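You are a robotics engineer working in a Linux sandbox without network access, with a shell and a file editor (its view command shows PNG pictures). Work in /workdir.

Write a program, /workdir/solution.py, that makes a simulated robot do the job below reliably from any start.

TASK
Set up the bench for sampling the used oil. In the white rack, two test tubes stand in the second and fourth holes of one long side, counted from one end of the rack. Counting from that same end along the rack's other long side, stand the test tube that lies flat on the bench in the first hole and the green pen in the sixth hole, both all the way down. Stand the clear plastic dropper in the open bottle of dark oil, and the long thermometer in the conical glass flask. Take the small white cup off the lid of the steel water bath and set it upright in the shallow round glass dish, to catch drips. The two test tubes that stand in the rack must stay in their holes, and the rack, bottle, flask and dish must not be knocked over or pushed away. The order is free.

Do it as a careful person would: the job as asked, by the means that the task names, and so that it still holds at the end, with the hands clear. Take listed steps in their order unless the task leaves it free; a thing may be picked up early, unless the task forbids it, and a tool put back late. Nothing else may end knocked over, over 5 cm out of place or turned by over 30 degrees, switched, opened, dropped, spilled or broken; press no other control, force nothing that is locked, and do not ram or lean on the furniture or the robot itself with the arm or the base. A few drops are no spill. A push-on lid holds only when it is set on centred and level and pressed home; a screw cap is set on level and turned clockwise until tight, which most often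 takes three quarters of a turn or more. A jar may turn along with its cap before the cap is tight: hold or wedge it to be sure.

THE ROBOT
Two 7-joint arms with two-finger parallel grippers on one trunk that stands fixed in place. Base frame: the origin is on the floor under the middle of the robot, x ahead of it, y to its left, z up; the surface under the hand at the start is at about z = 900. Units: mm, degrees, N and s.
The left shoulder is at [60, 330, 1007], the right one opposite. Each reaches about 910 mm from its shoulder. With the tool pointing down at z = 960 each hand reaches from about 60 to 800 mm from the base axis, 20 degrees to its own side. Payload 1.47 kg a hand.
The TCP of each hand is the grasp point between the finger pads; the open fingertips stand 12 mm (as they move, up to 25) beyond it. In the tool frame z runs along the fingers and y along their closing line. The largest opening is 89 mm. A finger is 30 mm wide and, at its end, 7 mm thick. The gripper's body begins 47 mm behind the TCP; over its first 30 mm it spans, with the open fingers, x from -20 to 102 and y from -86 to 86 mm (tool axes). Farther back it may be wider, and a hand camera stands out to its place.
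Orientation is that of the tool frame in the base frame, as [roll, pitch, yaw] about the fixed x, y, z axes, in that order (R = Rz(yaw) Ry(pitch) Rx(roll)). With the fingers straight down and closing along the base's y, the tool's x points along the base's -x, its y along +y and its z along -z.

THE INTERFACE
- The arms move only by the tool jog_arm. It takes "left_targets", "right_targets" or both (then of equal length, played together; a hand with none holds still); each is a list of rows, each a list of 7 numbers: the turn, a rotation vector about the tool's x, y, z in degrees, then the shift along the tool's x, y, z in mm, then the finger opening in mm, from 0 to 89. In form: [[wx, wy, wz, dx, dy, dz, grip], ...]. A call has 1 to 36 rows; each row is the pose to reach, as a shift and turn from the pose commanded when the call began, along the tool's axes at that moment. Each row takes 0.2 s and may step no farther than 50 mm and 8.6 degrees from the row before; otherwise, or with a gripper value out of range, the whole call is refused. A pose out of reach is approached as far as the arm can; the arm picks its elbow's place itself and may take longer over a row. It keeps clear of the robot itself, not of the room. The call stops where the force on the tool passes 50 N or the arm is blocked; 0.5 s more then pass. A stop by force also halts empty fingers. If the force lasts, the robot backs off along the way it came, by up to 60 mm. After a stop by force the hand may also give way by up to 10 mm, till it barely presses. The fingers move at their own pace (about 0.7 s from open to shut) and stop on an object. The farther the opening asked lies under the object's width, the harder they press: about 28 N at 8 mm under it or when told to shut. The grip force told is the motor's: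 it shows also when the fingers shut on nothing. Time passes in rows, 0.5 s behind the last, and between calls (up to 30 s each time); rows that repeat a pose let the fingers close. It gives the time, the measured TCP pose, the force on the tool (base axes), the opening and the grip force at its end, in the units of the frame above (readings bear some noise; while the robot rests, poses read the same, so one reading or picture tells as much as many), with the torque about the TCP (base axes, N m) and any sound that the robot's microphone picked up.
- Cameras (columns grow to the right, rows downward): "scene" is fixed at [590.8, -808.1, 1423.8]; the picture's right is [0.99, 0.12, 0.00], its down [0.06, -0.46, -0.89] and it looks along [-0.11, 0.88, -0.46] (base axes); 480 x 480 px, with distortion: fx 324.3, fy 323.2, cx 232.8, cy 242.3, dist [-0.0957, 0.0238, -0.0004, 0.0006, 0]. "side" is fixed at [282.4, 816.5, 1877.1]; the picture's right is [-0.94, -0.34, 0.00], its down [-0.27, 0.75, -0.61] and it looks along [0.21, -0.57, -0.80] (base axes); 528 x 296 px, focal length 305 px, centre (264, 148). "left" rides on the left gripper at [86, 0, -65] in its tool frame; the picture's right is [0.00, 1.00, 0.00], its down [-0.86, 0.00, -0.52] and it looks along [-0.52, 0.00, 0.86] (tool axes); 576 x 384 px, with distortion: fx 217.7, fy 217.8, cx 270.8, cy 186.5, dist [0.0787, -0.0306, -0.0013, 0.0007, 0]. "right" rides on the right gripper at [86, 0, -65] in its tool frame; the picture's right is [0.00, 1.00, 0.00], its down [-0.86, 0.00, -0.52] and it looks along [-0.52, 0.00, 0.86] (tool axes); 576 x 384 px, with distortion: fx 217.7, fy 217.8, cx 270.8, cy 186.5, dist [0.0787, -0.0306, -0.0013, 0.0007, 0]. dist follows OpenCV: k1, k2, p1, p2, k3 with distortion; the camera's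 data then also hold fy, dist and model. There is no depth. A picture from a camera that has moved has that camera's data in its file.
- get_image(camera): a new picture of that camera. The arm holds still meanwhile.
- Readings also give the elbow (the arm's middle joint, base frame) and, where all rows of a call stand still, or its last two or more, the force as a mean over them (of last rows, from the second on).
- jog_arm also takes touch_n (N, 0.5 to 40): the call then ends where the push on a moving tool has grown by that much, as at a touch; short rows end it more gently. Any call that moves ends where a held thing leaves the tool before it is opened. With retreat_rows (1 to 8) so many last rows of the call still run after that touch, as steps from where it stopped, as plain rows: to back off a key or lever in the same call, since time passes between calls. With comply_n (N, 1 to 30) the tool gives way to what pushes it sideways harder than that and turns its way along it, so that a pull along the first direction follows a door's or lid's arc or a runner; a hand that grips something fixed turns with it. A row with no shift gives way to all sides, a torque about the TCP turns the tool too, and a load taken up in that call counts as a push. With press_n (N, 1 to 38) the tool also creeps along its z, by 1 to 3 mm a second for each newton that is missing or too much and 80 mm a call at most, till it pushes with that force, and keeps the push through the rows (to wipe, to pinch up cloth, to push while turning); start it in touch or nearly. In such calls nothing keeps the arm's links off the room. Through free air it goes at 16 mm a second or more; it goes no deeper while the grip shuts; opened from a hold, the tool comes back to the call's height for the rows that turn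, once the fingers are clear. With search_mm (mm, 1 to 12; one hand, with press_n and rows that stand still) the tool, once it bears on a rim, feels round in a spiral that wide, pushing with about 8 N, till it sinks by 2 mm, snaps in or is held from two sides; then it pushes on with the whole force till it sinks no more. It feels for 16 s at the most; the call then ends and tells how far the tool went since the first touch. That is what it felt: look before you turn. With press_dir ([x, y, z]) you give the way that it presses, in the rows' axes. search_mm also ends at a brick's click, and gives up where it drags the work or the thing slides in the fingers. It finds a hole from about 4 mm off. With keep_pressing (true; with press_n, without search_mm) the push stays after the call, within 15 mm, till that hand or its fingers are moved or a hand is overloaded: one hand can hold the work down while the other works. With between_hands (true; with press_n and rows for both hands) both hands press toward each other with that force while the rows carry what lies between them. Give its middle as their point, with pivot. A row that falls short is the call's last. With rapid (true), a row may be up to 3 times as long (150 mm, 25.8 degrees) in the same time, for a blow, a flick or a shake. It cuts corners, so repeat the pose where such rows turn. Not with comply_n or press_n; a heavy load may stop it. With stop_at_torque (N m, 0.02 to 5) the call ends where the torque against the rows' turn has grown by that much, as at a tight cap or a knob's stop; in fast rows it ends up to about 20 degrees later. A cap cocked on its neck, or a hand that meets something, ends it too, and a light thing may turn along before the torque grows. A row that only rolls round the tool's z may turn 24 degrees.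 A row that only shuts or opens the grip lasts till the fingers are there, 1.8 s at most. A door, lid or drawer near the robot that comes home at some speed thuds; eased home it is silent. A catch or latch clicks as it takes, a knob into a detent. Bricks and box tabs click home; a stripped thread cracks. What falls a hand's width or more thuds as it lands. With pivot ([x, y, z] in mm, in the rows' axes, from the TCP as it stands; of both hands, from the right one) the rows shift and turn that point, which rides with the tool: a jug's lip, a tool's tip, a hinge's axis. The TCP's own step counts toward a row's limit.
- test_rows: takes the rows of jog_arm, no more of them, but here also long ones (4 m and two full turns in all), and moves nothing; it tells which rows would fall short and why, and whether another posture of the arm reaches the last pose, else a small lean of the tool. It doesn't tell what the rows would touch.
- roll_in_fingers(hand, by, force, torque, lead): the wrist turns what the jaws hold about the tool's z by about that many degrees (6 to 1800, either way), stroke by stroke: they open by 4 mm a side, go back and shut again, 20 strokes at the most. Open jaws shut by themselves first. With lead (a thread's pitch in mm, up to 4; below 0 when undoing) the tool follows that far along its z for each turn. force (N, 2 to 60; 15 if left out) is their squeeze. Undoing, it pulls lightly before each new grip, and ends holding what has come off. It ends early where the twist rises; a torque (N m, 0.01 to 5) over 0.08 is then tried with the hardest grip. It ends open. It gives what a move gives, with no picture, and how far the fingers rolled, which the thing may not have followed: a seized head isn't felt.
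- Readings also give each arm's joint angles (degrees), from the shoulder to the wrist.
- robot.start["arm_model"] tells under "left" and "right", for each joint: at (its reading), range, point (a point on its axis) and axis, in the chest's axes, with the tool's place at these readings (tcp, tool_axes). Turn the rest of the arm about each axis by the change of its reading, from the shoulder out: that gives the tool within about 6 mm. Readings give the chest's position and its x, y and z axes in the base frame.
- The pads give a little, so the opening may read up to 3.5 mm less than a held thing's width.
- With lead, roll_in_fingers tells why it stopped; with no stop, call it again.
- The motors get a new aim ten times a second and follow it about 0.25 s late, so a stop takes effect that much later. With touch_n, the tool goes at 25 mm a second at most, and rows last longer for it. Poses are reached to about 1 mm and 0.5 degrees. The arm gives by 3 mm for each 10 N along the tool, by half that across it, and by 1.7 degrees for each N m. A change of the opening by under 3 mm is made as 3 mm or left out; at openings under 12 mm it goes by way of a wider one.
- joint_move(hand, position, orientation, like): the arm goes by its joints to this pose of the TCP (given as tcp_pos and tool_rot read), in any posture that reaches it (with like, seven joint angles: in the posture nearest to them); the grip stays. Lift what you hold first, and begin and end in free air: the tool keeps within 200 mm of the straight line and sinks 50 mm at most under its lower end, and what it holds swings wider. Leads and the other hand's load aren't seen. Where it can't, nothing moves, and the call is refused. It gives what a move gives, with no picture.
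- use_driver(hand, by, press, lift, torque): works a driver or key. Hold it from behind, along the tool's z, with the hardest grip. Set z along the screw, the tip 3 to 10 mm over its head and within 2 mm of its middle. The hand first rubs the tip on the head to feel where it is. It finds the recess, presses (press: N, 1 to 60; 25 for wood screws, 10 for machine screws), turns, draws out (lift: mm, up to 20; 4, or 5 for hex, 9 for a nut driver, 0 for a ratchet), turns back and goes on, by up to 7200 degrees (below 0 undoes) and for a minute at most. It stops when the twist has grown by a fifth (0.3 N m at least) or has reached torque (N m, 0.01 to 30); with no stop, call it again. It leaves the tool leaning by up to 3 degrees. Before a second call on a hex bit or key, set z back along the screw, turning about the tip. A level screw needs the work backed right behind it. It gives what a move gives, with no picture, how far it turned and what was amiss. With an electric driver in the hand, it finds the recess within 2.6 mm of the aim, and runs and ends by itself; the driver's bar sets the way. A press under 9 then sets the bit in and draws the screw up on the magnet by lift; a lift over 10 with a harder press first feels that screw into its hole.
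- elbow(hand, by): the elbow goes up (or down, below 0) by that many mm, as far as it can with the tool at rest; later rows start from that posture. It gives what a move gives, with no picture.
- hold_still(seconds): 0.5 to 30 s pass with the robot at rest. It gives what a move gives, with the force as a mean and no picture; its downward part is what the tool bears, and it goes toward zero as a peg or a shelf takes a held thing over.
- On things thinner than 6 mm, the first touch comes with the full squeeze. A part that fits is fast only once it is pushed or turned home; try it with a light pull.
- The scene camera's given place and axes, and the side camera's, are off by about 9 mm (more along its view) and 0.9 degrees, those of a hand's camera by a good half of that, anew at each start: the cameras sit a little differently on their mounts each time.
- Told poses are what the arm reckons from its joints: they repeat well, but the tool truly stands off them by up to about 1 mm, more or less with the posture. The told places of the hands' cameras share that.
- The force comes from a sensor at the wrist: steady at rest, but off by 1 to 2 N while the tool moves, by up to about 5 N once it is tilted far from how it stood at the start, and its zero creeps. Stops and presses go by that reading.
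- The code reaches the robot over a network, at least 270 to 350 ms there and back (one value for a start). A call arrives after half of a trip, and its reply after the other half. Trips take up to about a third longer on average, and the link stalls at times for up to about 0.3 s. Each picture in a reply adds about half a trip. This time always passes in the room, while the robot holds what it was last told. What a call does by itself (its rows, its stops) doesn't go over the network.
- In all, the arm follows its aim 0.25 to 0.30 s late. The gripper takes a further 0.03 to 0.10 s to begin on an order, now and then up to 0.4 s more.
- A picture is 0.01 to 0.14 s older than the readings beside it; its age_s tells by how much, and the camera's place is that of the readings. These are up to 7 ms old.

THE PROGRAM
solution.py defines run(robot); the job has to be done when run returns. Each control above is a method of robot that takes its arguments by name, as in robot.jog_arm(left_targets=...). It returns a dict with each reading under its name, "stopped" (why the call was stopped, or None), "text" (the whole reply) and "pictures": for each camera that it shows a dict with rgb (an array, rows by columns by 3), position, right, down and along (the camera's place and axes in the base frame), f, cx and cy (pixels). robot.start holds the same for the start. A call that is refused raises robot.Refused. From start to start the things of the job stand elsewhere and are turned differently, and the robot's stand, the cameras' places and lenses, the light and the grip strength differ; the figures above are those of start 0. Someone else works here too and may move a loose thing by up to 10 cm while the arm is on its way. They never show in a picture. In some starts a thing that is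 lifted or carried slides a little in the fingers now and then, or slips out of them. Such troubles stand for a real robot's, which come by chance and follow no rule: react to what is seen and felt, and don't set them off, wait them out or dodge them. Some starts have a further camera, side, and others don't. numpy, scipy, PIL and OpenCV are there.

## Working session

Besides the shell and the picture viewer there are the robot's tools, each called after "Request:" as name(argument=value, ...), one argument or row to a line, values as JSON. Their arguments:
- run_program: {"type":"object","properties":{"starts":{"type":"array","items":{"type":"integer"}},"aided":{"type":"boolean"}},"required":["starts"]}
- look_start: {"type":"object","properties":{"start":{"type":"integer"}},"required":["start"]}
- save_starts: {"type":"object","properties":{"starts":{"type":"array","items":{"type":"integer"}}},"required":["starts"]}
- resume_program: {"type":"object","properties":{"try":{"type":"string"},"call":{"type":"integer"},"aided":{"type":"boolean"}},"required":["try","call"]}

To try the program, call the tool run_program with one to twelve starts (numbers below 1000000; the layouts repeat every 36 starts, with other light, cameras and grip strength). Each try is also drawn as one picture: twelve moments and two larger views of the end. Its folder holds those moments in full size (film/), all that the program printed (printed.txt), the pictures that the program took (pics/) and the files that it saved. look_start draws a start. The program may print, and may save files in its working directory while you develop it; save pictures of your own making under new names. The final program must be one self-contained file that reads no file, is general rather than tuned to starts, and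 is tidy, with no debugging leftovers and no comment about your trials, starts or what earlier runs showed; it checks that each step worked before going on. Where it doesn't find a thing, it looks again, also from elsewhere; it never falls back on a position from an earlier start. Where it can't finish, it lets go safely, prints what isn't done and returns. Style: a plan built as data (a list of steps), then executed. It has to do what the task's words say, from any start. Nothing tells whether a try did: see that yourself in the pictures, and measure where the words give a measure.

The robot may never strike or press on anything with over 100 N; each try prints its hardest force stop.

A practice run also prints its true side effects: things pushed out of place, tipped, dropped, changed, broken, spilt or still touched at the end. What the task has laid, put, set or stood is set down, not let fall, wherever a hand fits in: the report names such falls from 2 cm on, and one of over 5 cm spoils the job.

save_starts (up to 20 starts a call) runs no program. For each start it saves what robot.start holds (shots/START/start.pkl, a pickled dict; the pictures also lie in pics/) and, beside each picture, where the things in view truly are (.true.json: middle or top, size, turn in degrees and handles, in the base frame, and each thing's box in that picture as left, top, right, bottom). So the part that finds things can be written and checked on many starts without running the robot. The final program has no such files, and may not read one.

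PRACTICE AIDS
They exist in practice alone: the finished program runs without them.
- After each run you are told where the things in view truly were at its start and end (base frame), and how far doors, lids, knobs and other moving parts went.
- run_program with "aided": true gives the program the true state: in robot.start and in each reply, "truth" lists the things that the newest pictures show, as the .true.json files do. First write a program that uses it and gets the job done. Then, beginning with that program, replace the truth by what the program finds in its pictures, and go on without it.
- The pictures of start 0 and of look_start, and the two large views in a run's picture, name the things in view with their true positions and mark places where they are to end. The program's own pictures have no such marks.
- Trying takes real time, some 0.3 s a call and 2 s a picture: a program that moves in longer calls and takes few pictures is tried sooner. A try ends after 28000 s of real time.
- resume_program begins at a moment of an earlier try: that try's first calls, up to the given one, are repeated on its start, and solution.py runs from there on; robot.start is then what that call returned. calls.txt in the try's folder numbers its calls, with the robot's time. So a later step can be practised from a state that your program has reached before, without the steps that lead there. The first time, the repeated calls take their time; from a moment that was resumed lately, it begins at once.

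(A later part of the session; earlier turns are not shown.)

```bash
cd /workdir && cat parts/p93_work*
```

```text
# ---------------------------------------------------------------- the work

@dataclass
class Hold:
    """What a hand holds, and how: a rod with its grasp and its place in the tool frame, or the cup with its grasp."""
    hand: str
    name: str
    grasp: object
    rod: Rod = None


class Worker(Finder):
    """Takes the things up and puts them where they belong."""

    def __init__(self, robot):
        super().__init__(robot)
        self.hold = None
        self.misses = []    # (thing, grasp) for each grip that got nothing

    def doubt(self, name, grasp):
        """What a grasp costs more for having missed before."""
        return 8.0 * self.misses.count((name, grasp))

    def take_over(self, hold, load):
        self.hold, self.arms.load[hold.hand] = hold, load
        del self.bench.places[hold.name]

    def let_go(self, opening, rise):
        hand, self.hold = self.hold.hand, None
        self.arms.load[hand] = None
        self.arms.jog(hand, [shifted(self.arms.tool(hand), rise * UP)] * 3, [opening] * 3)

    def check_hold(self):
        if self.arms.width(self.hold.hand) < (3.0 if self.hold.rod else 2 * CUP_RADIUS - 4.5):
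            raise Dropped(f'the {self.hold.name} has left the fingers')

    # ------------------------------------------------------------ rods

    def choose_grasp(self, name, into):
        """The hand and grasp that best serve both to take the rod and to stand it in its place."""
        rod, best = self.bench.places[name], (np.inf, None, None)
        for cost, grasp in standing_grasps(name):
            cost += self.doubt(name, grasp)
            for hand in HANDS:
                if cost + 12 > best[0]:
                    break
                taking = self.rate(hand, grasp_ways(self.bench, hand, name, rod, grasp), (name,), EASY_POSTURE)
                if taking and cost + taking[0] + 6 < best[0]:
                    ways = insertion_ways(self.bench, hand, name, into, grasp.held(name, rod))
                    standing = self.rate(hand, ways, (name,), EASY_POSTURE)
                    if standing and cost + taking[0] + standing[0] < best[0]:
                        best = cost + taking[0] + standing[0], hand, grasp
        return best

    def choose_shift(self, name, into):
        """How to lay a rod down where it can be taken for standing: cost, hand, grasp, and its new place."""
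        rod, bench = self.bench.places[name], self.bench
        takings, standings = [], []
        for hand in HANDS:
            found = []
            for cost, grasp in shifting_grasps(name):
                if len(found) < 3 or cost + 4 < min(f[0] for f in found):
                    taking = self.rate(hand, grasp_ways(bench, hand, name, rod, grasp), (name,), EASY_POSTURE)
                    found += [(cost + self.doubt(name, grasp) + taking[0], hand, grasp)] if taking else []
            takings += sorted(found, key=lambda f: f[0])[:2]
            for cost, grasp in standing_grasps(name):
                if sum(s[1] == hand and s[0] < cost + 10 for s in standings) > 1:
                    break
                ways = insertion_ways(bench, hand, name, into, grasp.held(name, lying(name, rod.foot, 0)))
                standing = self.rate(hand, ways, (name,), EASY_POSTURE)
                standings += [(cost + standing[0], hand, grasp)] if standing else []
        standings = [s for hand in HANDS for s in sorted((s for s in standings if s[1] == hand), key=lambda s: s[0])[:2]]

        def cheapest(options, spot):
            best = (np.inf, None, None)
            for cost, hand, grasp in sorted(options, key=lambda option: option[0]):
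                if cost + 8 < best[0]:
                    step = self.rate(hand, grasp_ways(bench, hand, name, spot, grasp)[:2], (name,), EASY_POSTURE)
                    if step and cost + step[0] < best[0]:
                        best = cost + step[0], hand, grasp
            return best

        plans = []
        for cost, spot in free_spots(bench, name)[:400] if takings and standings else ():
            second = cheapest(standings, spot)
            first = cheapest(takings, spot) if second[1] else second
            if first[1]:
                plans.append((cost + first[0] + second[0], first[1], first[2], spot))
                if len(plans) == 14:
                    break
        return min(plans, key=lambda plan: plan[0], default=(np.inf, None, None, None))

    def come_over(self, hand, name, grasp, hover):
        """Comes down from the hover, looking on the way; gives the pose to grip at, or None if the rod lies elsewhere."""
        arms, bench, opening = self.arms, self.bench, grasp.opening(name)
        planned = grasp.tool(bench.places[name], opening)
        seen = self.seen_lying(arms.look(hand), name)
        if seen is None and name not in bench.found_again:
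            return self.look_again(name)
        rod = bench.places[name] = seen or bench.places[name]
        tool = grasp.tool(rod, opening)
        distance, angle = pose_gap(tool, planned)
        way = (0, [hover, shifted(tool, 30 * UP), tool])
        if distance > 20 or angle > 8 or not clear_ways([way], bench.solids((name, 'bench')), opening, 1.0):
            return None
        arms.glide(hand, way[1][1:2])
        seen = self.seen_lying(arms.look(hand), name)
        if (seen is None or np.linalg.norm(seen.at(grasp.grip) - rod.at(grasp.grip)) > 20) and name not in bench.found_again:
            arms.glide(hand, [hover])
            return self.look_again(name)
        arms.glide(hand, [shifted(tool, 7 * UP)])
        return tool

    def take_rod(self, hand, name, grasp):
        """Takes the lying rod and lifts it; False if it does not lie where it was thought to."""
        arms, bench, kind, opening = self.arms, self.bench, RODS[name], grasp.opening(name)
        arms.grip(hand, opening)
        hover = self.go(hand, grasp_ways(bench, hand, name, bench.places[name], grasp))[1][0]
        tool = self.come_over(hand, name, grasp, hover)
        if tool is None:
            return False
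        bench.found_again.discard(name)
        arms.feel(hand, shifted(tool, -5 * UP))
        landed, back = arms.tool(hand), [shifted(tool, 30 * UP), hover]
        if landed[2, 3] - tool[2, 3] < 2.5:
            seat, snug = shifted(landed, TIP_ROOM * UP), 2 * kind.radius + 4
            if grasp.roll:
                arms.jog(hand, [seat] * 2, [snug] * 2)
                seat = shifted(seat, grasp.tool(bench.places[name], snug)[:3, 3] - tool[:3, 3])
            arms.jog(hand, [seat] * 3, [arms.opening[hand], 0.0, 0.0])
            note('grip', name, landed[2, 3] - tool[2, 3], arms.width(hand))
            if (2 * kind.radius - 4 if grasp.grip in kind.grips else 4.0) < arms.width(hand) < 2 * kind.radius + 4:
                held = grasp.held(name, bench.places[name])
                self.take_over(Hold(hand, name, grasp, held), rod_spheres(name, held))
                arms.glide(hand, back)
                self.check_hold()
                return True
            arms.grip(hand, opening)
        note('missed', name, landed[2, 3] - tool[2, 3])
        self.misses.append((name, grasp))
        arms.glide(hand, back)
        self.find_anew(name)
        return False

    def forget(self, name):
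        """Has a thing looked for again before the next try."""
        self.bench.lost[name] = middle_of(name, self.bench.places.pop(name))

    def look_again(self, name):
        """Finds a thing anew, and notes if it has not moved after all."""
        before = middle_of(name, self.bench.places[name])
        self.find_anew(name)
        if np.linalg.norm(middle_of(name, self.bench.places[name]) - before) < 8:
            self.bench.found_again.add(name)

    def lay_rod(self, spot):
        arms, hand, name, grasp = self.arms, self.hold.hand, self.hold.name, self.hold.grasp
        hover, low, down = self.go(hand, grasp_ways(self.bench, hand, name, spot, grasp))[1]
        arms.glide(hand, [low, shifted(down, 14 * UP)])
        for force in (2.5, 7.0):
            if arms.tool(hand)[2, 3] > down[2, 3] + 4:
                arms.feel(hand, shifted(down, -5 * UP), force)
        self.let_go(grasp.opening(name), 1.0 + abs(grasp.roll) / 8)
        self.bench.places[name] = spot
        arms.glide(hand, [low, hover])

    def insert(self, into):
        """Stands the held rod in its place; where it meets the rim, it is tried as if it had turned in the fingers."""
        arms, bench, hand, name, held = self.arms, self.bench, self.hold.hand, self.hold.name, self.hold.rod
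        best = self.rate(hand, insertion_ways(bench, hand, name, into, held))
        if not best:
            raise Setback('there is no way into the ' + into)
        self.refresh(into, hand, bench.mouth(name, into)[0], best[1])
        azimuth, lean = self.go(hand, insertion_ways(bench, hand, name, into, held))[2]
        if self.has_moved(arms.look(hand), into):
            self.find_anew(into)
            azimuth, lean = self.go(hand, insertion_ways(bench, hand, name, into, held))[2]
        mouth, lever = bench.mouth(name, into)[0], self.hold.grasp.grip
        for offset in np.array([0, 1, 2, -1, 3, -2, 4]) * MOUTH_STEP[into]:
            turned = held.turned(lever, np.degrees(offset / lever))
            above, down, back, fall = insertion(bench, name, into, turned, azimuth, lean)
            axis = unit(above[:3, 3] - down[:3, 3])
            near = shifted(above, (mouth[2] + 18 - CARRY_Z) / axis[2] * axis)
            arms.glide(hand, [near])
            arms.look(hand)  # DEV
            arms.feel(hand, shifted(down, np.clip(fall, -20.0, 0.0) * axis))
            self.check_hold()
            left = (arms.tool(hand)[:3, 3] - down[:3, 3]) @ axis
            note('left to go', name, offset, left)
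            if left < 18:
                self.let_go(release_opening(name), 0.5)
                bench.stood[name] = into
                back = shifted(back, max(left, 0.0) * axis)
                return arms.glide(hand, [back, shifted(back, 60 * UP)], 15.0)
            arms.glide(hand, [near], 15.0)
        arms.glide(hand, [above])
        raise Setback(f'the {name} does not go into the {into}')

    def stand(self, name, into):
        """Takes a rod and stands it in its place; one that lies awkwardly is first laid down elsewhere."""
        shifted_already = False
        for _ in range(6):
            cost, hand, grasp = self.choose_grasp(name, into)
            note('grasp', name, cost, hand, grasp)
            if hand is None or (cost > 45 and not shifted_already):
                shift_cost, shifter, first, spot = self.choose_shift(name, into)
                note('shift', name, shift_cost, shifter, first)
                if shift_cost < cost:
                    if self.take_rod(shifter, name, first):
                        self.lay_rod(spot)
                        shifted_already = True
                    continue
            if hand is None:
                break
            if self.take_rod(hand, name, grasp):
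                return self.insert(into)
        self.forget(name)
        raise Setback('there is no way to take the ' + name)

    # ------------------------------------------------------------ the cup

    def in_dish(self):
        return np.r_[self.bench.places['dish'][:2], VESSELS['dish'].floor_z + CUP_HEIGHT]

    def choose_cup_grasp(self):
        """The hand and grasp that best serve both to take the cup and to set it in the dish."""
        bench, best = self.bench, (np.inf, None, None)
        for grasps in CUP_GRASPS:
            for grasp, hand in product(grasps, HANDS):
                taking = self.rate(hand, cup_ways(bench, bench.places['cup'], grasp), ('cup',), EASY_POSTURE)
                setting = taking and self.rate(hand, cup_ways(bench, self.in_dish(), grasp), ('cup',), EASY_POSTURE)
                if setting and taking[0] + setting[0] + self.doubt('cup', grasp) < best[0]:
                    best = taking[0] + setting[0] + self.doubt('cup', grasp), hand, grasp
            if best[1] and not self.doubt('cup', best[2]):
                break
        return best

    def take_cup(self, hand, grasp):
        """Takes the cup and lifts it; False if it does not stand where it was thought to."""
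        arms, bench = self.arms, self.bench
        arms.grip(hand, CUP_OPENING)
        _, (away, _, _), azimuth = self.go(hand, cup_ways(bench, bench.places['cup'], grasp))
        for height in (48, 25):
            rim, score, _ = self.search('cup', [arms.look(hand)], bench.places['cup'], 16)
            note('stands', 'cup', rim, score)
            if score > 0.6 * SURE['cup']:
                bench.places['cup'] = rim
            elif 'cup' not in bench.found_again:
                arms.glide(hand, [away])
                self.look_again('cup')
                return False
            arms.glide(hand, [grasp.tool(bench.places['cup'], azimuth, height)])
        down, lifted = (grasp.tool(bench.places['cup'], azimuth, height) for height in (0, 48))
        bench.found_again.discard('cup')
        arms.feel(hand, down)
        landed = arms.tool(hand)[2, 3] < down[2, 3] + 4
        if landed and -4.5 < arms.grip(hand, 2 * CUP_RADIUS - 6) - 2 * CUP_RADIUS < 3:
            note('grip', 'cup', arms.tool(hand)[2, 3] - down[2, 3], pose_gap(arms.tool(hand), down)[0], arms.width(hand))
            self.take_over(Hold(hand, 'cup', grasp), np.array([[*grasp.held(), 24.0]]))
            arms.glide(hand, [lifted, away])
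            self.check_hold()
            return True
        note('missed', 'cup', arms.tool(hand)[2, 3] - down[2, 3], arms.width(hand))
        self.misses.append(('cup', grasp))
        arms.grip(hand, CUP_OPENING)
        arms.glide(hand, [lifted, away])
        self.find_anew('cup')
        return False

    def put_cup(self, rim, into=None):
        arms, hand, grasp = self.arms, self.hold.hand, self.hold.grasp
        _, (away, lifted, down), azimuth = self.go(hand, cup_ways(self.bench, rim, grasp))
        if into and self.has_moved(arms.look(hand), into):
            self.forget(into)
            raise Setback(f'the {into} has been moved')
        arms.glide(hand, [lifted, grasp.tool(rim, azimuth, 18)])
        arms.feel(hand, grasp.tool(rim, azimuth, -6), 2.5)
        self.check_hold()
        note('left to go', 'cup', arms.tool(hand)[2, 3] - down[2, 3])
        if arms.tool(hand)[2, 3] > down[2, 3] + 8:
            arms.glide(hand, [lifted, away])
            raise Setback('the cup came down on something')
        self.let_go(CUP_OPENING, 0.5)
        self.bench.places['cup'] = rim
        arms.glide(hand, [lifted, away])

    def set_upright(self, name, into):
        for _ in range(4):
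            _, hand, grasp = self.choose_cup_grasp()
            note('cup', hand, grasp)
            if hand is None:
                break
            if self.take_cup(hand, grasp):
                best = self.rate(hand, cup_ways(self.bench, self.in_dish(), grasp))
                self.refresh(into, hand, self.bench.places[into], best[1] if best else None)
                self.put_cup(self.in_dish(), into)
                self.bench.stood[name] = into
                return
        self.forget(name)
        raise Setback('there is no way to take the cup')

    # ------------------------------------------------------------ steps, and what to do after a setback

    def free_hand(self):
        """Lays down what is still held on a free part of the bench, or notes where it was lost."""
        arms, bench, hold = self.arms, self.bench, self.hold
        if hold is None:
            return
        with suppress(Dropped):
            arms.call('hold_still', seconds=1.0)
            self.check_hold()
            for _, spot in free_spots(bench, hold.name if hold.rod else 'pen')[:120]:
                rim = np.r_[middle_of('pen', spot)[:2], BENCH_Z + CUP_HEIGHT]
                ways = (grasp_ways(bench, hold.hand, hold.name, spot, hold.grasp) if hold.rod
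                        else cup_ways(bench, rim, hold.grasp))
                if self.rate(hold.hand, ways):
                    return self.lay_rod(spot) if hold.rod else self.put_cup(rim)
            raise Setback(f'there is no place to lay the {hold.name} down')
        below = apply(arms.tool(hold.hand), arms.load[hold.hand][:, :3].mean(0))
        over_bath = bench.furniture['bath'][0].distance(np.r_[below[:2], LID_Z - 30]) < 0
        bench.lost[hold.name] = np.r_[below[:2], LID_Z if over_bath else BENCH_Z]
        self.let_go(40.0, 0.0)

    def attempt(self, step):
        """One try at a step, with a look at what came of it."""
        bench = self.bench
        self.free_hand()
        for name in (step.into, step.thing):
            if name not in bench.places:
                self.find_anew(name)
        self.check_neighbours(step.thing, step.into)
        bench.stood.pop(step.thing, None)
        getattr(self, step.action)(step.thing, step.into)
        if not self.is_in_place(step.thing, step.into):
            bench.lost[step.thing] = np.r_[bench.mouth(step.thing, step.into)[0][:2], BENCH_Z]
            bench.places.pop(step.thing, None)
            raise Setback(f'the {step.thing} is not to be seen in its place')

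    def carry_out(self, step):
        """Tries a step till it is done; gives what went wrong in the end, or None."""
        for _ in range(TRIES):
            try:
                return self.attempt(step)
            except (Trouble, self.arms.robot.Refused) as setback:
                note('SETBACK', type(setback).__name__, setback)
                trouble = setback
                if isinstance(setback, Missing):
                    break
        return str(trouble)

    def withdraw(self):
        """Sets down what is still held, and takes both arms away from the work."""
        with suppress(Trouble, self.arms.robot.Refused):
            self.free_hand()
        for hand in HANDS:
            with suppress(Trouble, self.arms.robot.Refused):
                self.park(hand)


@dataclass(frozen=True)
class Step:
    action: str
    thing: str
    into: str


# The tall thermometer comes last, so that it is not in the way of the rest.
PLAN = [
    Step('stand', 'test tube', 'rack'),
    Step('stand', 'pen', 'rack'),
    Step('stand', 'dropper', 'bottle'),
    Step('set_upright', 'cup', 'dish'),
    Step('stand', 'thermometer', 'flask'),
]
TRIES = 3
ROUNDS = 2  # a step that has failed is taken up again after the others


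def run(robot):
    worker = Worker(robot)
    with suppress(Setback, robot.Refused):
        worker.get_bearings()
    open_steps = dict.fromkeys(PLAN)
    for _ in range(ROUNDS):
        open_steps = {step: trouble for step in open_steps if (trouble := worker.carry_out(step))}
    worker.withdraw()
    for step, trouble in open_steps.items():
        print(f'Not done: the {step.thing} in the {step.into} ({trouble}).')
```

```bash
cd /workdir && cat parts/p0_head.py parts/p7_arms.py parts/p91_move.py parts/p92_find.py
```

```text
import warnings
from contextlib import suppress
from copy import copy
from dataclasses import dataclass
from functools import lru_cache
from itertools import product

import cv2
import numpy as np
from scipy import ndimage
from scipy.optimize import least_squares
from scipy.spatial.transform import Rotation

# ---------------------------------------------------------------- the robot

LONGEST_HOP = np.array([24, 22, 24, 22, 24, 22, 40])


class Trouble(Exception):
    """Something did not go as planned."""


class Setback(Trouble):
    """A move could not be made, or did not do what it should."""


class Dropped(Trouble):
    """What the hand held has left it."""


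class Missing(Trouble):
    """A thing is nowhere to be seen."""


class Arms:
    """The robot's calls, in terms of poses and postures."""

    def __init__(self, robot):
        self.robot, self.readings = robot, robot.start
        self.opening = {hand: 89.0 for hand in HANDS}
        self.load = {hand: None for hand in HANDS}
        self.rng = np.random.default_rng(0)
        pictures = robot.start['pictures']
        self.mounts = {hand: Mount(np.linalg.inv(self.tool(hand)) @ picture_pose(pictures[hand])) for hand in HANDS}
        self.start_views = [self.view(camera, picture) for camera, picture in pictures.items()]

    def tool(self, hand):
        rotation = Rotation.from_euler('xyz', self.readings[hand + '_tool_rot'], degrees=True)
        return pose(rotation.as_matrix(), self.readings[hand + '_tcp_pos'])

    def joints(self, hand):
        return np.array(self.readings[hand + '_joint angles'], float)

    def width(self, hand):
        return self.readings[hand + '_gripper_width']

    def spheres(self, hand, joints=None):
        """The whole arm, as it stands or in another posture."""
        links, tools = arm_spheres(hand, (self.joints(hand) if joints is None else joints)[None])
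        parts = [hand_spheres(self.opening[hand])] + ([] if self.load[hand] is None else [self.load[hand]])
        return np.concatenate([links[0], placed(tools, np.concatenate(parts))[0]])

    def view(self, camera, picture):
        if camera not in HANDS:
            return View(picture)
        return View(picture, camera, self.tool(camera), self.mounts[camera], self.width(camera), self.load[camera])

    def look(self, camera):
        return self.view(camera, self.robot.get_image(camera=camera)['pictures'][camera])

    def call(self, control, **arguments):
        """Gives why the call was stopped, or None."""
        self.readings = getattr(self.robot, control)(**arguments)
        return self.readings['stopped']

    def jog(self, hand, tools, openings=None, **options):
        """Plays the poses as rows; gives why it was stopped, or None."""
        openings = [self.opening[hand]] * len(tools) if openings is None else openings
        for first in range(0, len(tools), 36):
            inverse = np.linalg.inv(self.tool(hand))
            rows = [[*Rotation.from_matrix(step[:3, :3]).as_rotvec(degrees=True), *step[:3, 3], opening]
                    for step, opening in zip(inverse @ np.array(tools[first:first + 36]), openings[first:])]
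            stopped = self.call('jog_arm', **{hand + '_targets': np.array(rows, float).tolist()}, **options)
            self.opening[hand] = rows[-1][6]
            if stopped:
                return stopped
        return None

    def glide(self, hand, corners, mm=25.0, opening=None):
        """Straight ways through free air."""
        if opening is not None:
            self.opening[hand] = opening
        self.expect_no_stop(hand, self.jog(hand, along([self.tool(hand), *corners], mm)[1:]))
        if pose_gap(self.tool(hand), corners[-1])[0] > 6:
            raise Setback('the arm fell short')

    def feel(self, hand, goal, force=3.0):
        """Goes slowly toward the goal until something is touched; tells whether it was."""
        stopped = self.jog(hand, between(self.tool(hand), goal, 3.0), touch_n=force)
        if stopped and 'as much as was asked' not in stopped:
            self.expect_no_stop(hand, stopped)
        return bool(stopped)

    def grip(self, hand, opening):
        self.jog(hand, [self.tool(hand)], [opening])
        return self.width(hand)

    def expect_no_stop(self, hand, stopped):
        if stopped:
            raise (Setback if 'force' in stopped or self.load[hand] is None else Dropped)(stopped)

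    def travel(self, hand, space, goal, wary_of):
        """Goes to a posture by the joints, round all that is known to be in the way; tells whether it got there."""
        for _ in range(3):
            if sweep(goal - self.joints(hand)) < 8:
                return True
            route = space.route(self.joints(hand), goal, self.rng, wary_of) or space.route(self.joints(hand), goal, self.rng)
            if route is None:
                break
            if all(self.hop(hand, q) for a, b in zip([self.joints(hand)] + route, route) for q in hops(a, b)):
                return True
        return False

    def hop(self, hand, goal):
        """One short move by the joints; tells whether the arm came to about that posture."""
        tool = link_frames(hand, goal)[7]
        with warnings.catch_warnings():
            warnings.simplefilter('ignore')
            angles = Rotation.from_matrix(tool[:3, :3]).as_euler('xyz', degrees=True)
        try:
            self.expect_no_stop(hand, self.call('joint_move', hand=hand, position=tool[:3, 3].tolist(),
                                                orientation=angles.tolist(), like=goal.tolist()))
        except self.robot.Refused:
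            now = self.joints(hand)
            return np.abs(goal - now).max() > 12 and self.hop(hand, (now + goal) / 2) and self.hop(hand, goal)
        elbows = link_frames(hand, np.array([self.joints(hand), goal]))[:, 3, :3, 3]
        return np.linalg.norm(elbows[0] - elbows[1]) < 30 and np.abs(self.joints(hand) - goal)[3:].max() < 25


def hops(a, b):
    """Postures from a (left out) to b, so near each other that joint_move keeps to them."""
    return np.linspace(a, b, 2 + int((np.abs(b - a) / LONGEST_HOP).max()))[1:]
# ---------------------------------------------------------------- getting about

class Mover:
    """Takes the arms through the room as it is known."""

    def __init__(self, robot):
        self.arms = Arms(robot)
        self.bench = None
        self.rest = {}

    def space(self, hand, without=(), opening=None, other_at_rest=False):
        other = OTHER[hand]
        spheres = self.arms.spheres(other, self.rest[other] if other_at_rest else None)
        return Space(hand, self.bench.solids(without), spheres, opening or self.arms.opening[hand], self.arms.load[hand])

    def rate(self, hand, ways, without=(), now=None):
        """The best of the ways for this arm with the other one at rest: (cost, posture, way), or None."""
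        now = self.arms.joints(hand) if now is None else now
        return self.space(hand, without, 40.0, True).best_posture(now, ways) if ways else None

    def go(self, hand, ways, without=(), near=None):
        """Takes the hand to the start of the best way that it can get to, and gives that way."""
        self.park(OTHER[hand])
        shunned = []
        for _ in range(4):
            space = self.space(hand, without)
            best = space.best_posture(self.arms.joints(hand) if near is None else near, ways, shunned)
            if best is None:
                break
            if self.arms.travel(hand, space, best[1], [self.bench.tall_things()]):
                return best[2]
            shunned.append(best[1])
        raise Setback('there is no free way for the arm')

    def choose_rests(self):
        """For each arm a folded posture as far from the work as the room allows."""
        for hand in HANDS:
            q = np.array([[swing, lift, 0, 95, 0, 80 - lift, 0] for swing in range(-120, 1, 10) for lift in (-30, -45)], float)
            room = Space(hand, self.bench.solids(), np.array([[0, 0, -1e3, 1]]), 89.0).gap(q)
            over_bench = self.bench.local(link_frames(hand, q)[:, 7, :3, 3])[:, 0]
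            cost = np.maximum(over_bench - 100, 0) / 10 + np.abs(q[:, 0] + 60) / 10 + np.maximum(60 - room, 0)
            self.rest[hand] = q[cost.argmin()]

    def park(self, hand):
        goal = np.r_[self.rest[hand][:6], np.clip(self.arms.joints(hand)[6], -90, 90)]
        for _ in range(2):
            resting = np.linalg.norm(self.arms.tool(hand)[:3, 3] - link_frames(hand, goal)[7, :3, 3]) < 20
            if resting or self.arms.travel(hand, self.space(hand), goal, [self.bench.tall_things()]):
                return
        raise Setback('there is no free way for the arm')
# ---------------------------------------------------------------- looking for the things

# The score from which a thing counts as seen, in the order in which they are looked for.
SURE = {'bottle': 0.28, 'flask': 0.3, 'dish': 0.3, 'pen': 0.55, 'thermometer': 0.45, 'dropper': 0.45, 'test tube': 0.36,
        'cup': 0.3, 'rack': 0.3}
CLEAR_LEAD = 0.07
LID_SPOTS = ((565, 620, LID_Z), (565, 400, LID_Z))


def eyes_of(views):
    return [view.eye for view in views]


class Finder(Mover):
    """Looks with the hands' cameras, and keeps the bench's places up to date."""

    def __init__(self, robot):
        super().__init__(robot)
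        self.rack_visit = 0

    def look_ways(self, hand, name, target, distance, unlike=()):
        without = (name, 'bench', 'unseen', 'standing tubes', *RODS, *(('bath',) if on_lid(target) else ()))
        return view_ways(self.bench, self.arms.mounts[hand], hand, target, distance, self.arms.opening[hand], self.arms.load[hand],
                         unlike, without, {'bottle': 25, 'flask': 25, 'rack': 15}.get(name, 0))

    def look_at(self, name, target, distance, unlike=(), hand=None, near=None):
        """A view of a thing's place, not from near the points in unlike: by the given, the laden or the better hand."""
        hands = [hand] if hand else [h for h in HANDS if self.arms.load[h] is not None] or HANDS
        ways = {h: self.look_ways(h, name, target, distance, unlike) for h in hands}
        if len(hands) > 1:
            hands = sorted(hands, key=lambda h: (self.rate(h, ways[h]) or [np.inf])[0])
        self.go(hands[0], ways[hands[0]], near=near)
        return self.arms.look(hands[0])

    def survey(self, views, wanted):
        """Further looks, till every part of the bench is covered that many times in these views and the new ones."""
        points, screens = survey_points(self.bench), self.bench.screens(())
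        need = np.maximum(wanted - sum(coverage(view, points, screens) for view in views), np.zeros(len(points)))
        options = {view.hand: survey_ways(self.bench, view, points) for view in self.arms.start_views if view.hand}
        chosen = []
        for _ in range(12):
            gains = {hand: [np.minimum(need, covered) @ need for _, covered in options[hand]] for hand in HANDS}
            most = max(max(gains[hand], default=0) for hand in HANDS)
            if most < 4:
                break
            rated = [(best, hand) for hand in HANDS for best in [self.rate(
                hand, [(70 * (1 - gain / most), [tool], covered) for gain, (tool, covered) in zip(gains[hand], options[hand])
                       if gain > 3], now=EASY_POSTURE)] if best]
            if not rated:
                break
            (_, posture, way), hand = min(rated, key=lambda r: r[0][0])
            chosen.append((hand, posture, way))
            need = np.maximum(need - way[2], 0)
        new = []
        for hand in HANDS:
            mine = [c for c in chosen if c[0] == hand]
            while mine:
                _, _, way = mine.pop(int(np.argmin([sweep(c[1] - self.arms.joints(hand)) for c in mine])))
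                with suppress(Setback):
                    self.go(hand, [way])
                    new.append(self.arms.look(hand))
        return new

    def sight_rack(self, view, frame):
        """Notes where the holes show in the view, to refine that hand's mount; tells whether enough of them did."""
        near, score = search_rack([view], frame[:3, 3], 24, bearing(frame[:3, 0]) + np.arange(-3.0, 3.1, 1.5))
        pixels, good = sight_holes(view, near)
        if score > 0.2 and good.sum() > 5:
            view.mount.sightings.append((self.rack_visit, frame, view, pixels, good))
        return score > 0.2 and good.sum() > 5

    def find_rack(self, views, hands=HANDS):
        """Finds the rack and its standing tubes, and with its holes how the hands' cameras truly sit."""
        frame, score = search_rack(views, apply(self.bench.frame, [650, 0, 0]), 900, np.arange(0.0, 180.0, 3.0))
        note('rack', score)
        if score < 0.8 * SURE['rack']:
            return False
        self.bench.places['rack'] = Rack(frame, 1)
        self.rack_visit += 1
        middle = frame[:3, 3]
        sighted = [view for view in views if view.worth(middle, 2.8) > 0.8 and self.sight_rack(view, frame)]
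        for round_number in range(3):
            for hand in sorted(hands, key=lambda hand: hand != views[-1].hand):
                mine = [view for view in sighted if view.hand == hand]
                for _ in range(1 + (len(mine) < 2 and not round_number)):
                    with suppress(Setback):
                        views.append(self.look_at('rack', middle, 240.0, eyes_of(mine), hand))
                        mine.append(views[-1])
                        sighted.append(views[-1])
                        self.sight_rack(views[-1], frame)
            frames = refit_mounts(list(self.arms.mounts.values()))
            self.bench.places['rack'], lead = find_standing_tubes(views, frames.get(self.rack_visit, frame))
            note('standing tubes', lead)
            if lead > 0.2:
                return True
        del self.bench.places['rack']
        return False

    def search(self, name, views, centre=None, size=None):
        """The likeliest place of a thing in the views, its score, and for a rod the lead of that way round."""
        bench = self.bench
        if centre is None:
            centre, size = apply(bench.frame, [650, 70, BENCH_Z]), (700, 1140)
        yaw = bearing(bench.frame[:3, 0])
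        if on_lid(centre):
            lid = bench.furniture['bath'][0]
            return *search_ring(views, 'cup on the lid', centre, size, yaw, (), lambda p: lid.distance(p - 60 * UP) < -5), 1.0
        screens = bench.screens_for(name)

        def allowed(points):
            ground = np.concatenate([points[..., :2], np.broadcast_to([BENCH_Z + 6, 0.0], points.shape[:-1] + (2,))], -1)
            clear = gap(ground[..., None, :], screens) > (3 if name in RODS else 15)
            return clear & (bench.local(points)[..., 0] > BENCH_EDGE + 3)

        if name in RODS:
            return search_rod(views, name, centre, size, yaw, screens, allowed)
        return *search_ring(views, name, centre, size, yaw, screens, allowed), 1.0

    def find(self, name, views, centre=None, size=None):
        """Finds a thing in the views, with closer looks at the likeliest place till it is sure; tells whether it did."""
        if name == 'rack':
            return self.find_rack(views, [h for h in HANDS if self.arms.load[h] is not None] or HANDS)
        close = []
        for looks_left in (3, 2, 1, 0):
            place, score, lead = self.search(name, views, centre, size)
            if close:
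                nearby = self.search(name, close, middle_of(name, place), 30 + (RODS[name].length if name in RODS else 0))
                note('close', name, place, score, lead, *nearby)
                place, score, lead = max((place, score, lead), nearby, key=lambda found: found[1])
            note(name, place, score, lead)
            if (score > SURE[name] and lead > CLEAR_LEAD) or (not looks_left and score > 0.7 * SURE[name]):
                self.bench.places[name] = place
                return True
            if not looks_left or score < (0.35 if close else 0.2) * SURE[name]:
                break
            with suppress(Setback):
                close.append(self.look_closely(name, place, close))
                views.append(close[-1])
        return False

    def look_closely(self, name, place, earlier):
        """A close view of a thing; a tube is viewed from beyond each end in turn, as its rim shows only from the open side."""
        eyes, target = eyes_of(earlier), middle_of(name, place)
        if name != 'test tube':
            return self.look_at(name, target, 290.0 if name == 'thermometer' else 220.0, eyes)
        outward = place.axis * (-1 if sum((eye - target) @ place.axis for eye in eyes) > 0 else 1)
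        return self.look_at(name, target + 70 * outward, 200.0, [*eyes, target + 200 * UP, target - 100 * outward + 170 * UP])

    def find_anew(self, name):
        """Looks for a thing about where it was last, then wherever it may be."""
        bench = self.bench
        last = middle_of(name, bench.places.pop(name)) if name in bench.places else bench.lost.pop(name, None)
        if name in VESSELS or name == 'rack':
            bench.unseen = [bench.tall_things() if last is None else Column(last, 210.0, TUBE_TOP)]
        spots = ([] if last is None else [last]) + (list(apply(bench.frame, LID_SPOTS)) if name == 'cup' else [])
        try:
            for spot in spots:
                views = []
                for distance in (260.0,) if on_lid(spot) else (340.0, 300.0):
                    with suppress(Setback):
                        views.append(self.look_at(name, spot, distance, eyes_of(views)))
                if views and self.find(name, views, spot, 300 + (RODS[name].length if name in RODS else 0)):
                    return
            if any(load is not None for load in self.arms.load.values()) or not self.find(name, self.survey([], 1.8)):
                raise Missing(f'the {name} is not to be seen')
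        finally:
            bench.unseen = []

    def get_bearings(self):
        """Finds the bench, looks it over, and finds what stands and lies on it."""
        views = [view for view in self.arms.start_views if view.hand]
        for view in views:
            fit_mount_to_fingers(view)
            view.layers.pop('clear', None)
        self.bench = Bench(find_bench(self.arms.start_views))
        self.choose_rests()
        views += self.survey(views, 1.5)
        self.find('rack', views)
        self.bench.reframe(find_bench(views, self.bench.frame))
        for again in (False, True):
            missing = [name for name in ('rack', *VESSELS, *SEARCH_ORDER) if name not in self.bench.places]
            if missing and again:
                views += self.survey(views, 3.0)
            for name in missing:
                self.find(name, views)
                if all(tall in self.bench.places for tall in ('rack', 'bottle', 'flask')):
                    self.bench.unseen = []
        self.bench.unseen = []

    def seen_lying(self, view, name):
        """A rod as the view shows it at about its known place, or None if it does not lie there."""
        rod, screens = self.bench.places[name], self.bench.screens_for(name)
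        seen, score, cover = fit_lying(view, name, rod, screens)
        if cover < 0.3:
            return rod
        for way, lead in ((rod, 0.04), (rod.reversed(RODS[name].length), 0.15)):
            other = fit_lying(view, name, way, screens, True)
            if other[1] / (other[2] + 0.1) > score / (cover + 0.1) + lead:
                seen, score, cover = other
        note('lies', name, seen, score / cover)
        return seen if score / cover > 0.7 * SURE[name] else None

    def refresh(self, name, hand, target, near):
        """Makes sure of where a vessel or the rack stands, by a look with the hand that is about to go there."""
        views = []
        for _ in range(2):
            with suppress(Setback):
                views.append(self.look_at(name, target, 210.0, eyes_of(views), hand, near))
                place, score = self.sight(name, views[-1:], 30)
                off = np.linalg.norm((middle_of(name, place) - middle_of(name, self.bench.places[name]))[:2])
                note('stands', name, place, score, off)
                if score > 0.8 * SURE[name] and off < 7:
                    self.bench.places[name] = place
                    return
        self.find_anew(name)

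    def sight(self, name, views, size):
        """The likeliest place of a vessel or the rack near where it is thought to be, and its score."""
        known = self.bench.places[name]
        if name != 'rack':
            return self.search(name, views, np.r_[known[:2], BENCH_Z], size)[:2]
        frame, score = search_rack(views, known.frame[:3, 3], size, bearing(known.frame[:3, 0]) + np.arange(-2.0, 2.1, 0.5))
        return Rack(frame, known.side), score

    def has_moved(self, view, name):
        """Whether the view clearly shows a vessel or the rack away from its known place."""
        here, about = self.sight(name, [view], 20)[1], self.sight(name, [view], 260)[1]
        note('over', name, here, about)
        return about > max(SURE[name], 2.0 * here + 0.1)

    def check_neighbours(self, *names):
        """Makes sure that the tall vessels beside these things still stand where they did."""
        places = self.bench.places
        for vessel in ('bottle', 'flask'):
            if vessel in places and vessel not in names and any(
                    np.linalg.norm((middle_of(name, places[name]) - places[vessel])[:2]) < 280 for name in names):
                with suppress(Setback, Missing):
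                    if self.has_moved(self.look_at(vessel, places[vessel], 250.0), vessel):
                        self.find_anew(vessel)

    def is_in_place(self, name, into):
        """Whether the thing is to be seen standing where it belongs."""
        mouth, floor = self.bench.mouth(name, into)
        views = []
        for _ in range(3):
            with suppress(Setback):
                views.append(self.look_at(into, mouth + 25 * UP, 330.0 if name == 'thermometer' else 230.0, eyes_of(views)))
                if name in ('cup', 'test tube'):
                    score = search_ring(views[-1:], 'cup' if name == 'cup' else 'standing tube', mouth, 28)[1]
                else:
                    score = standing_likeness(views[-1], name, into, mouth, floor)
                note('in place', name, score)
                if score > 0.45 * SURE[name]:
                    return True
        return False
```

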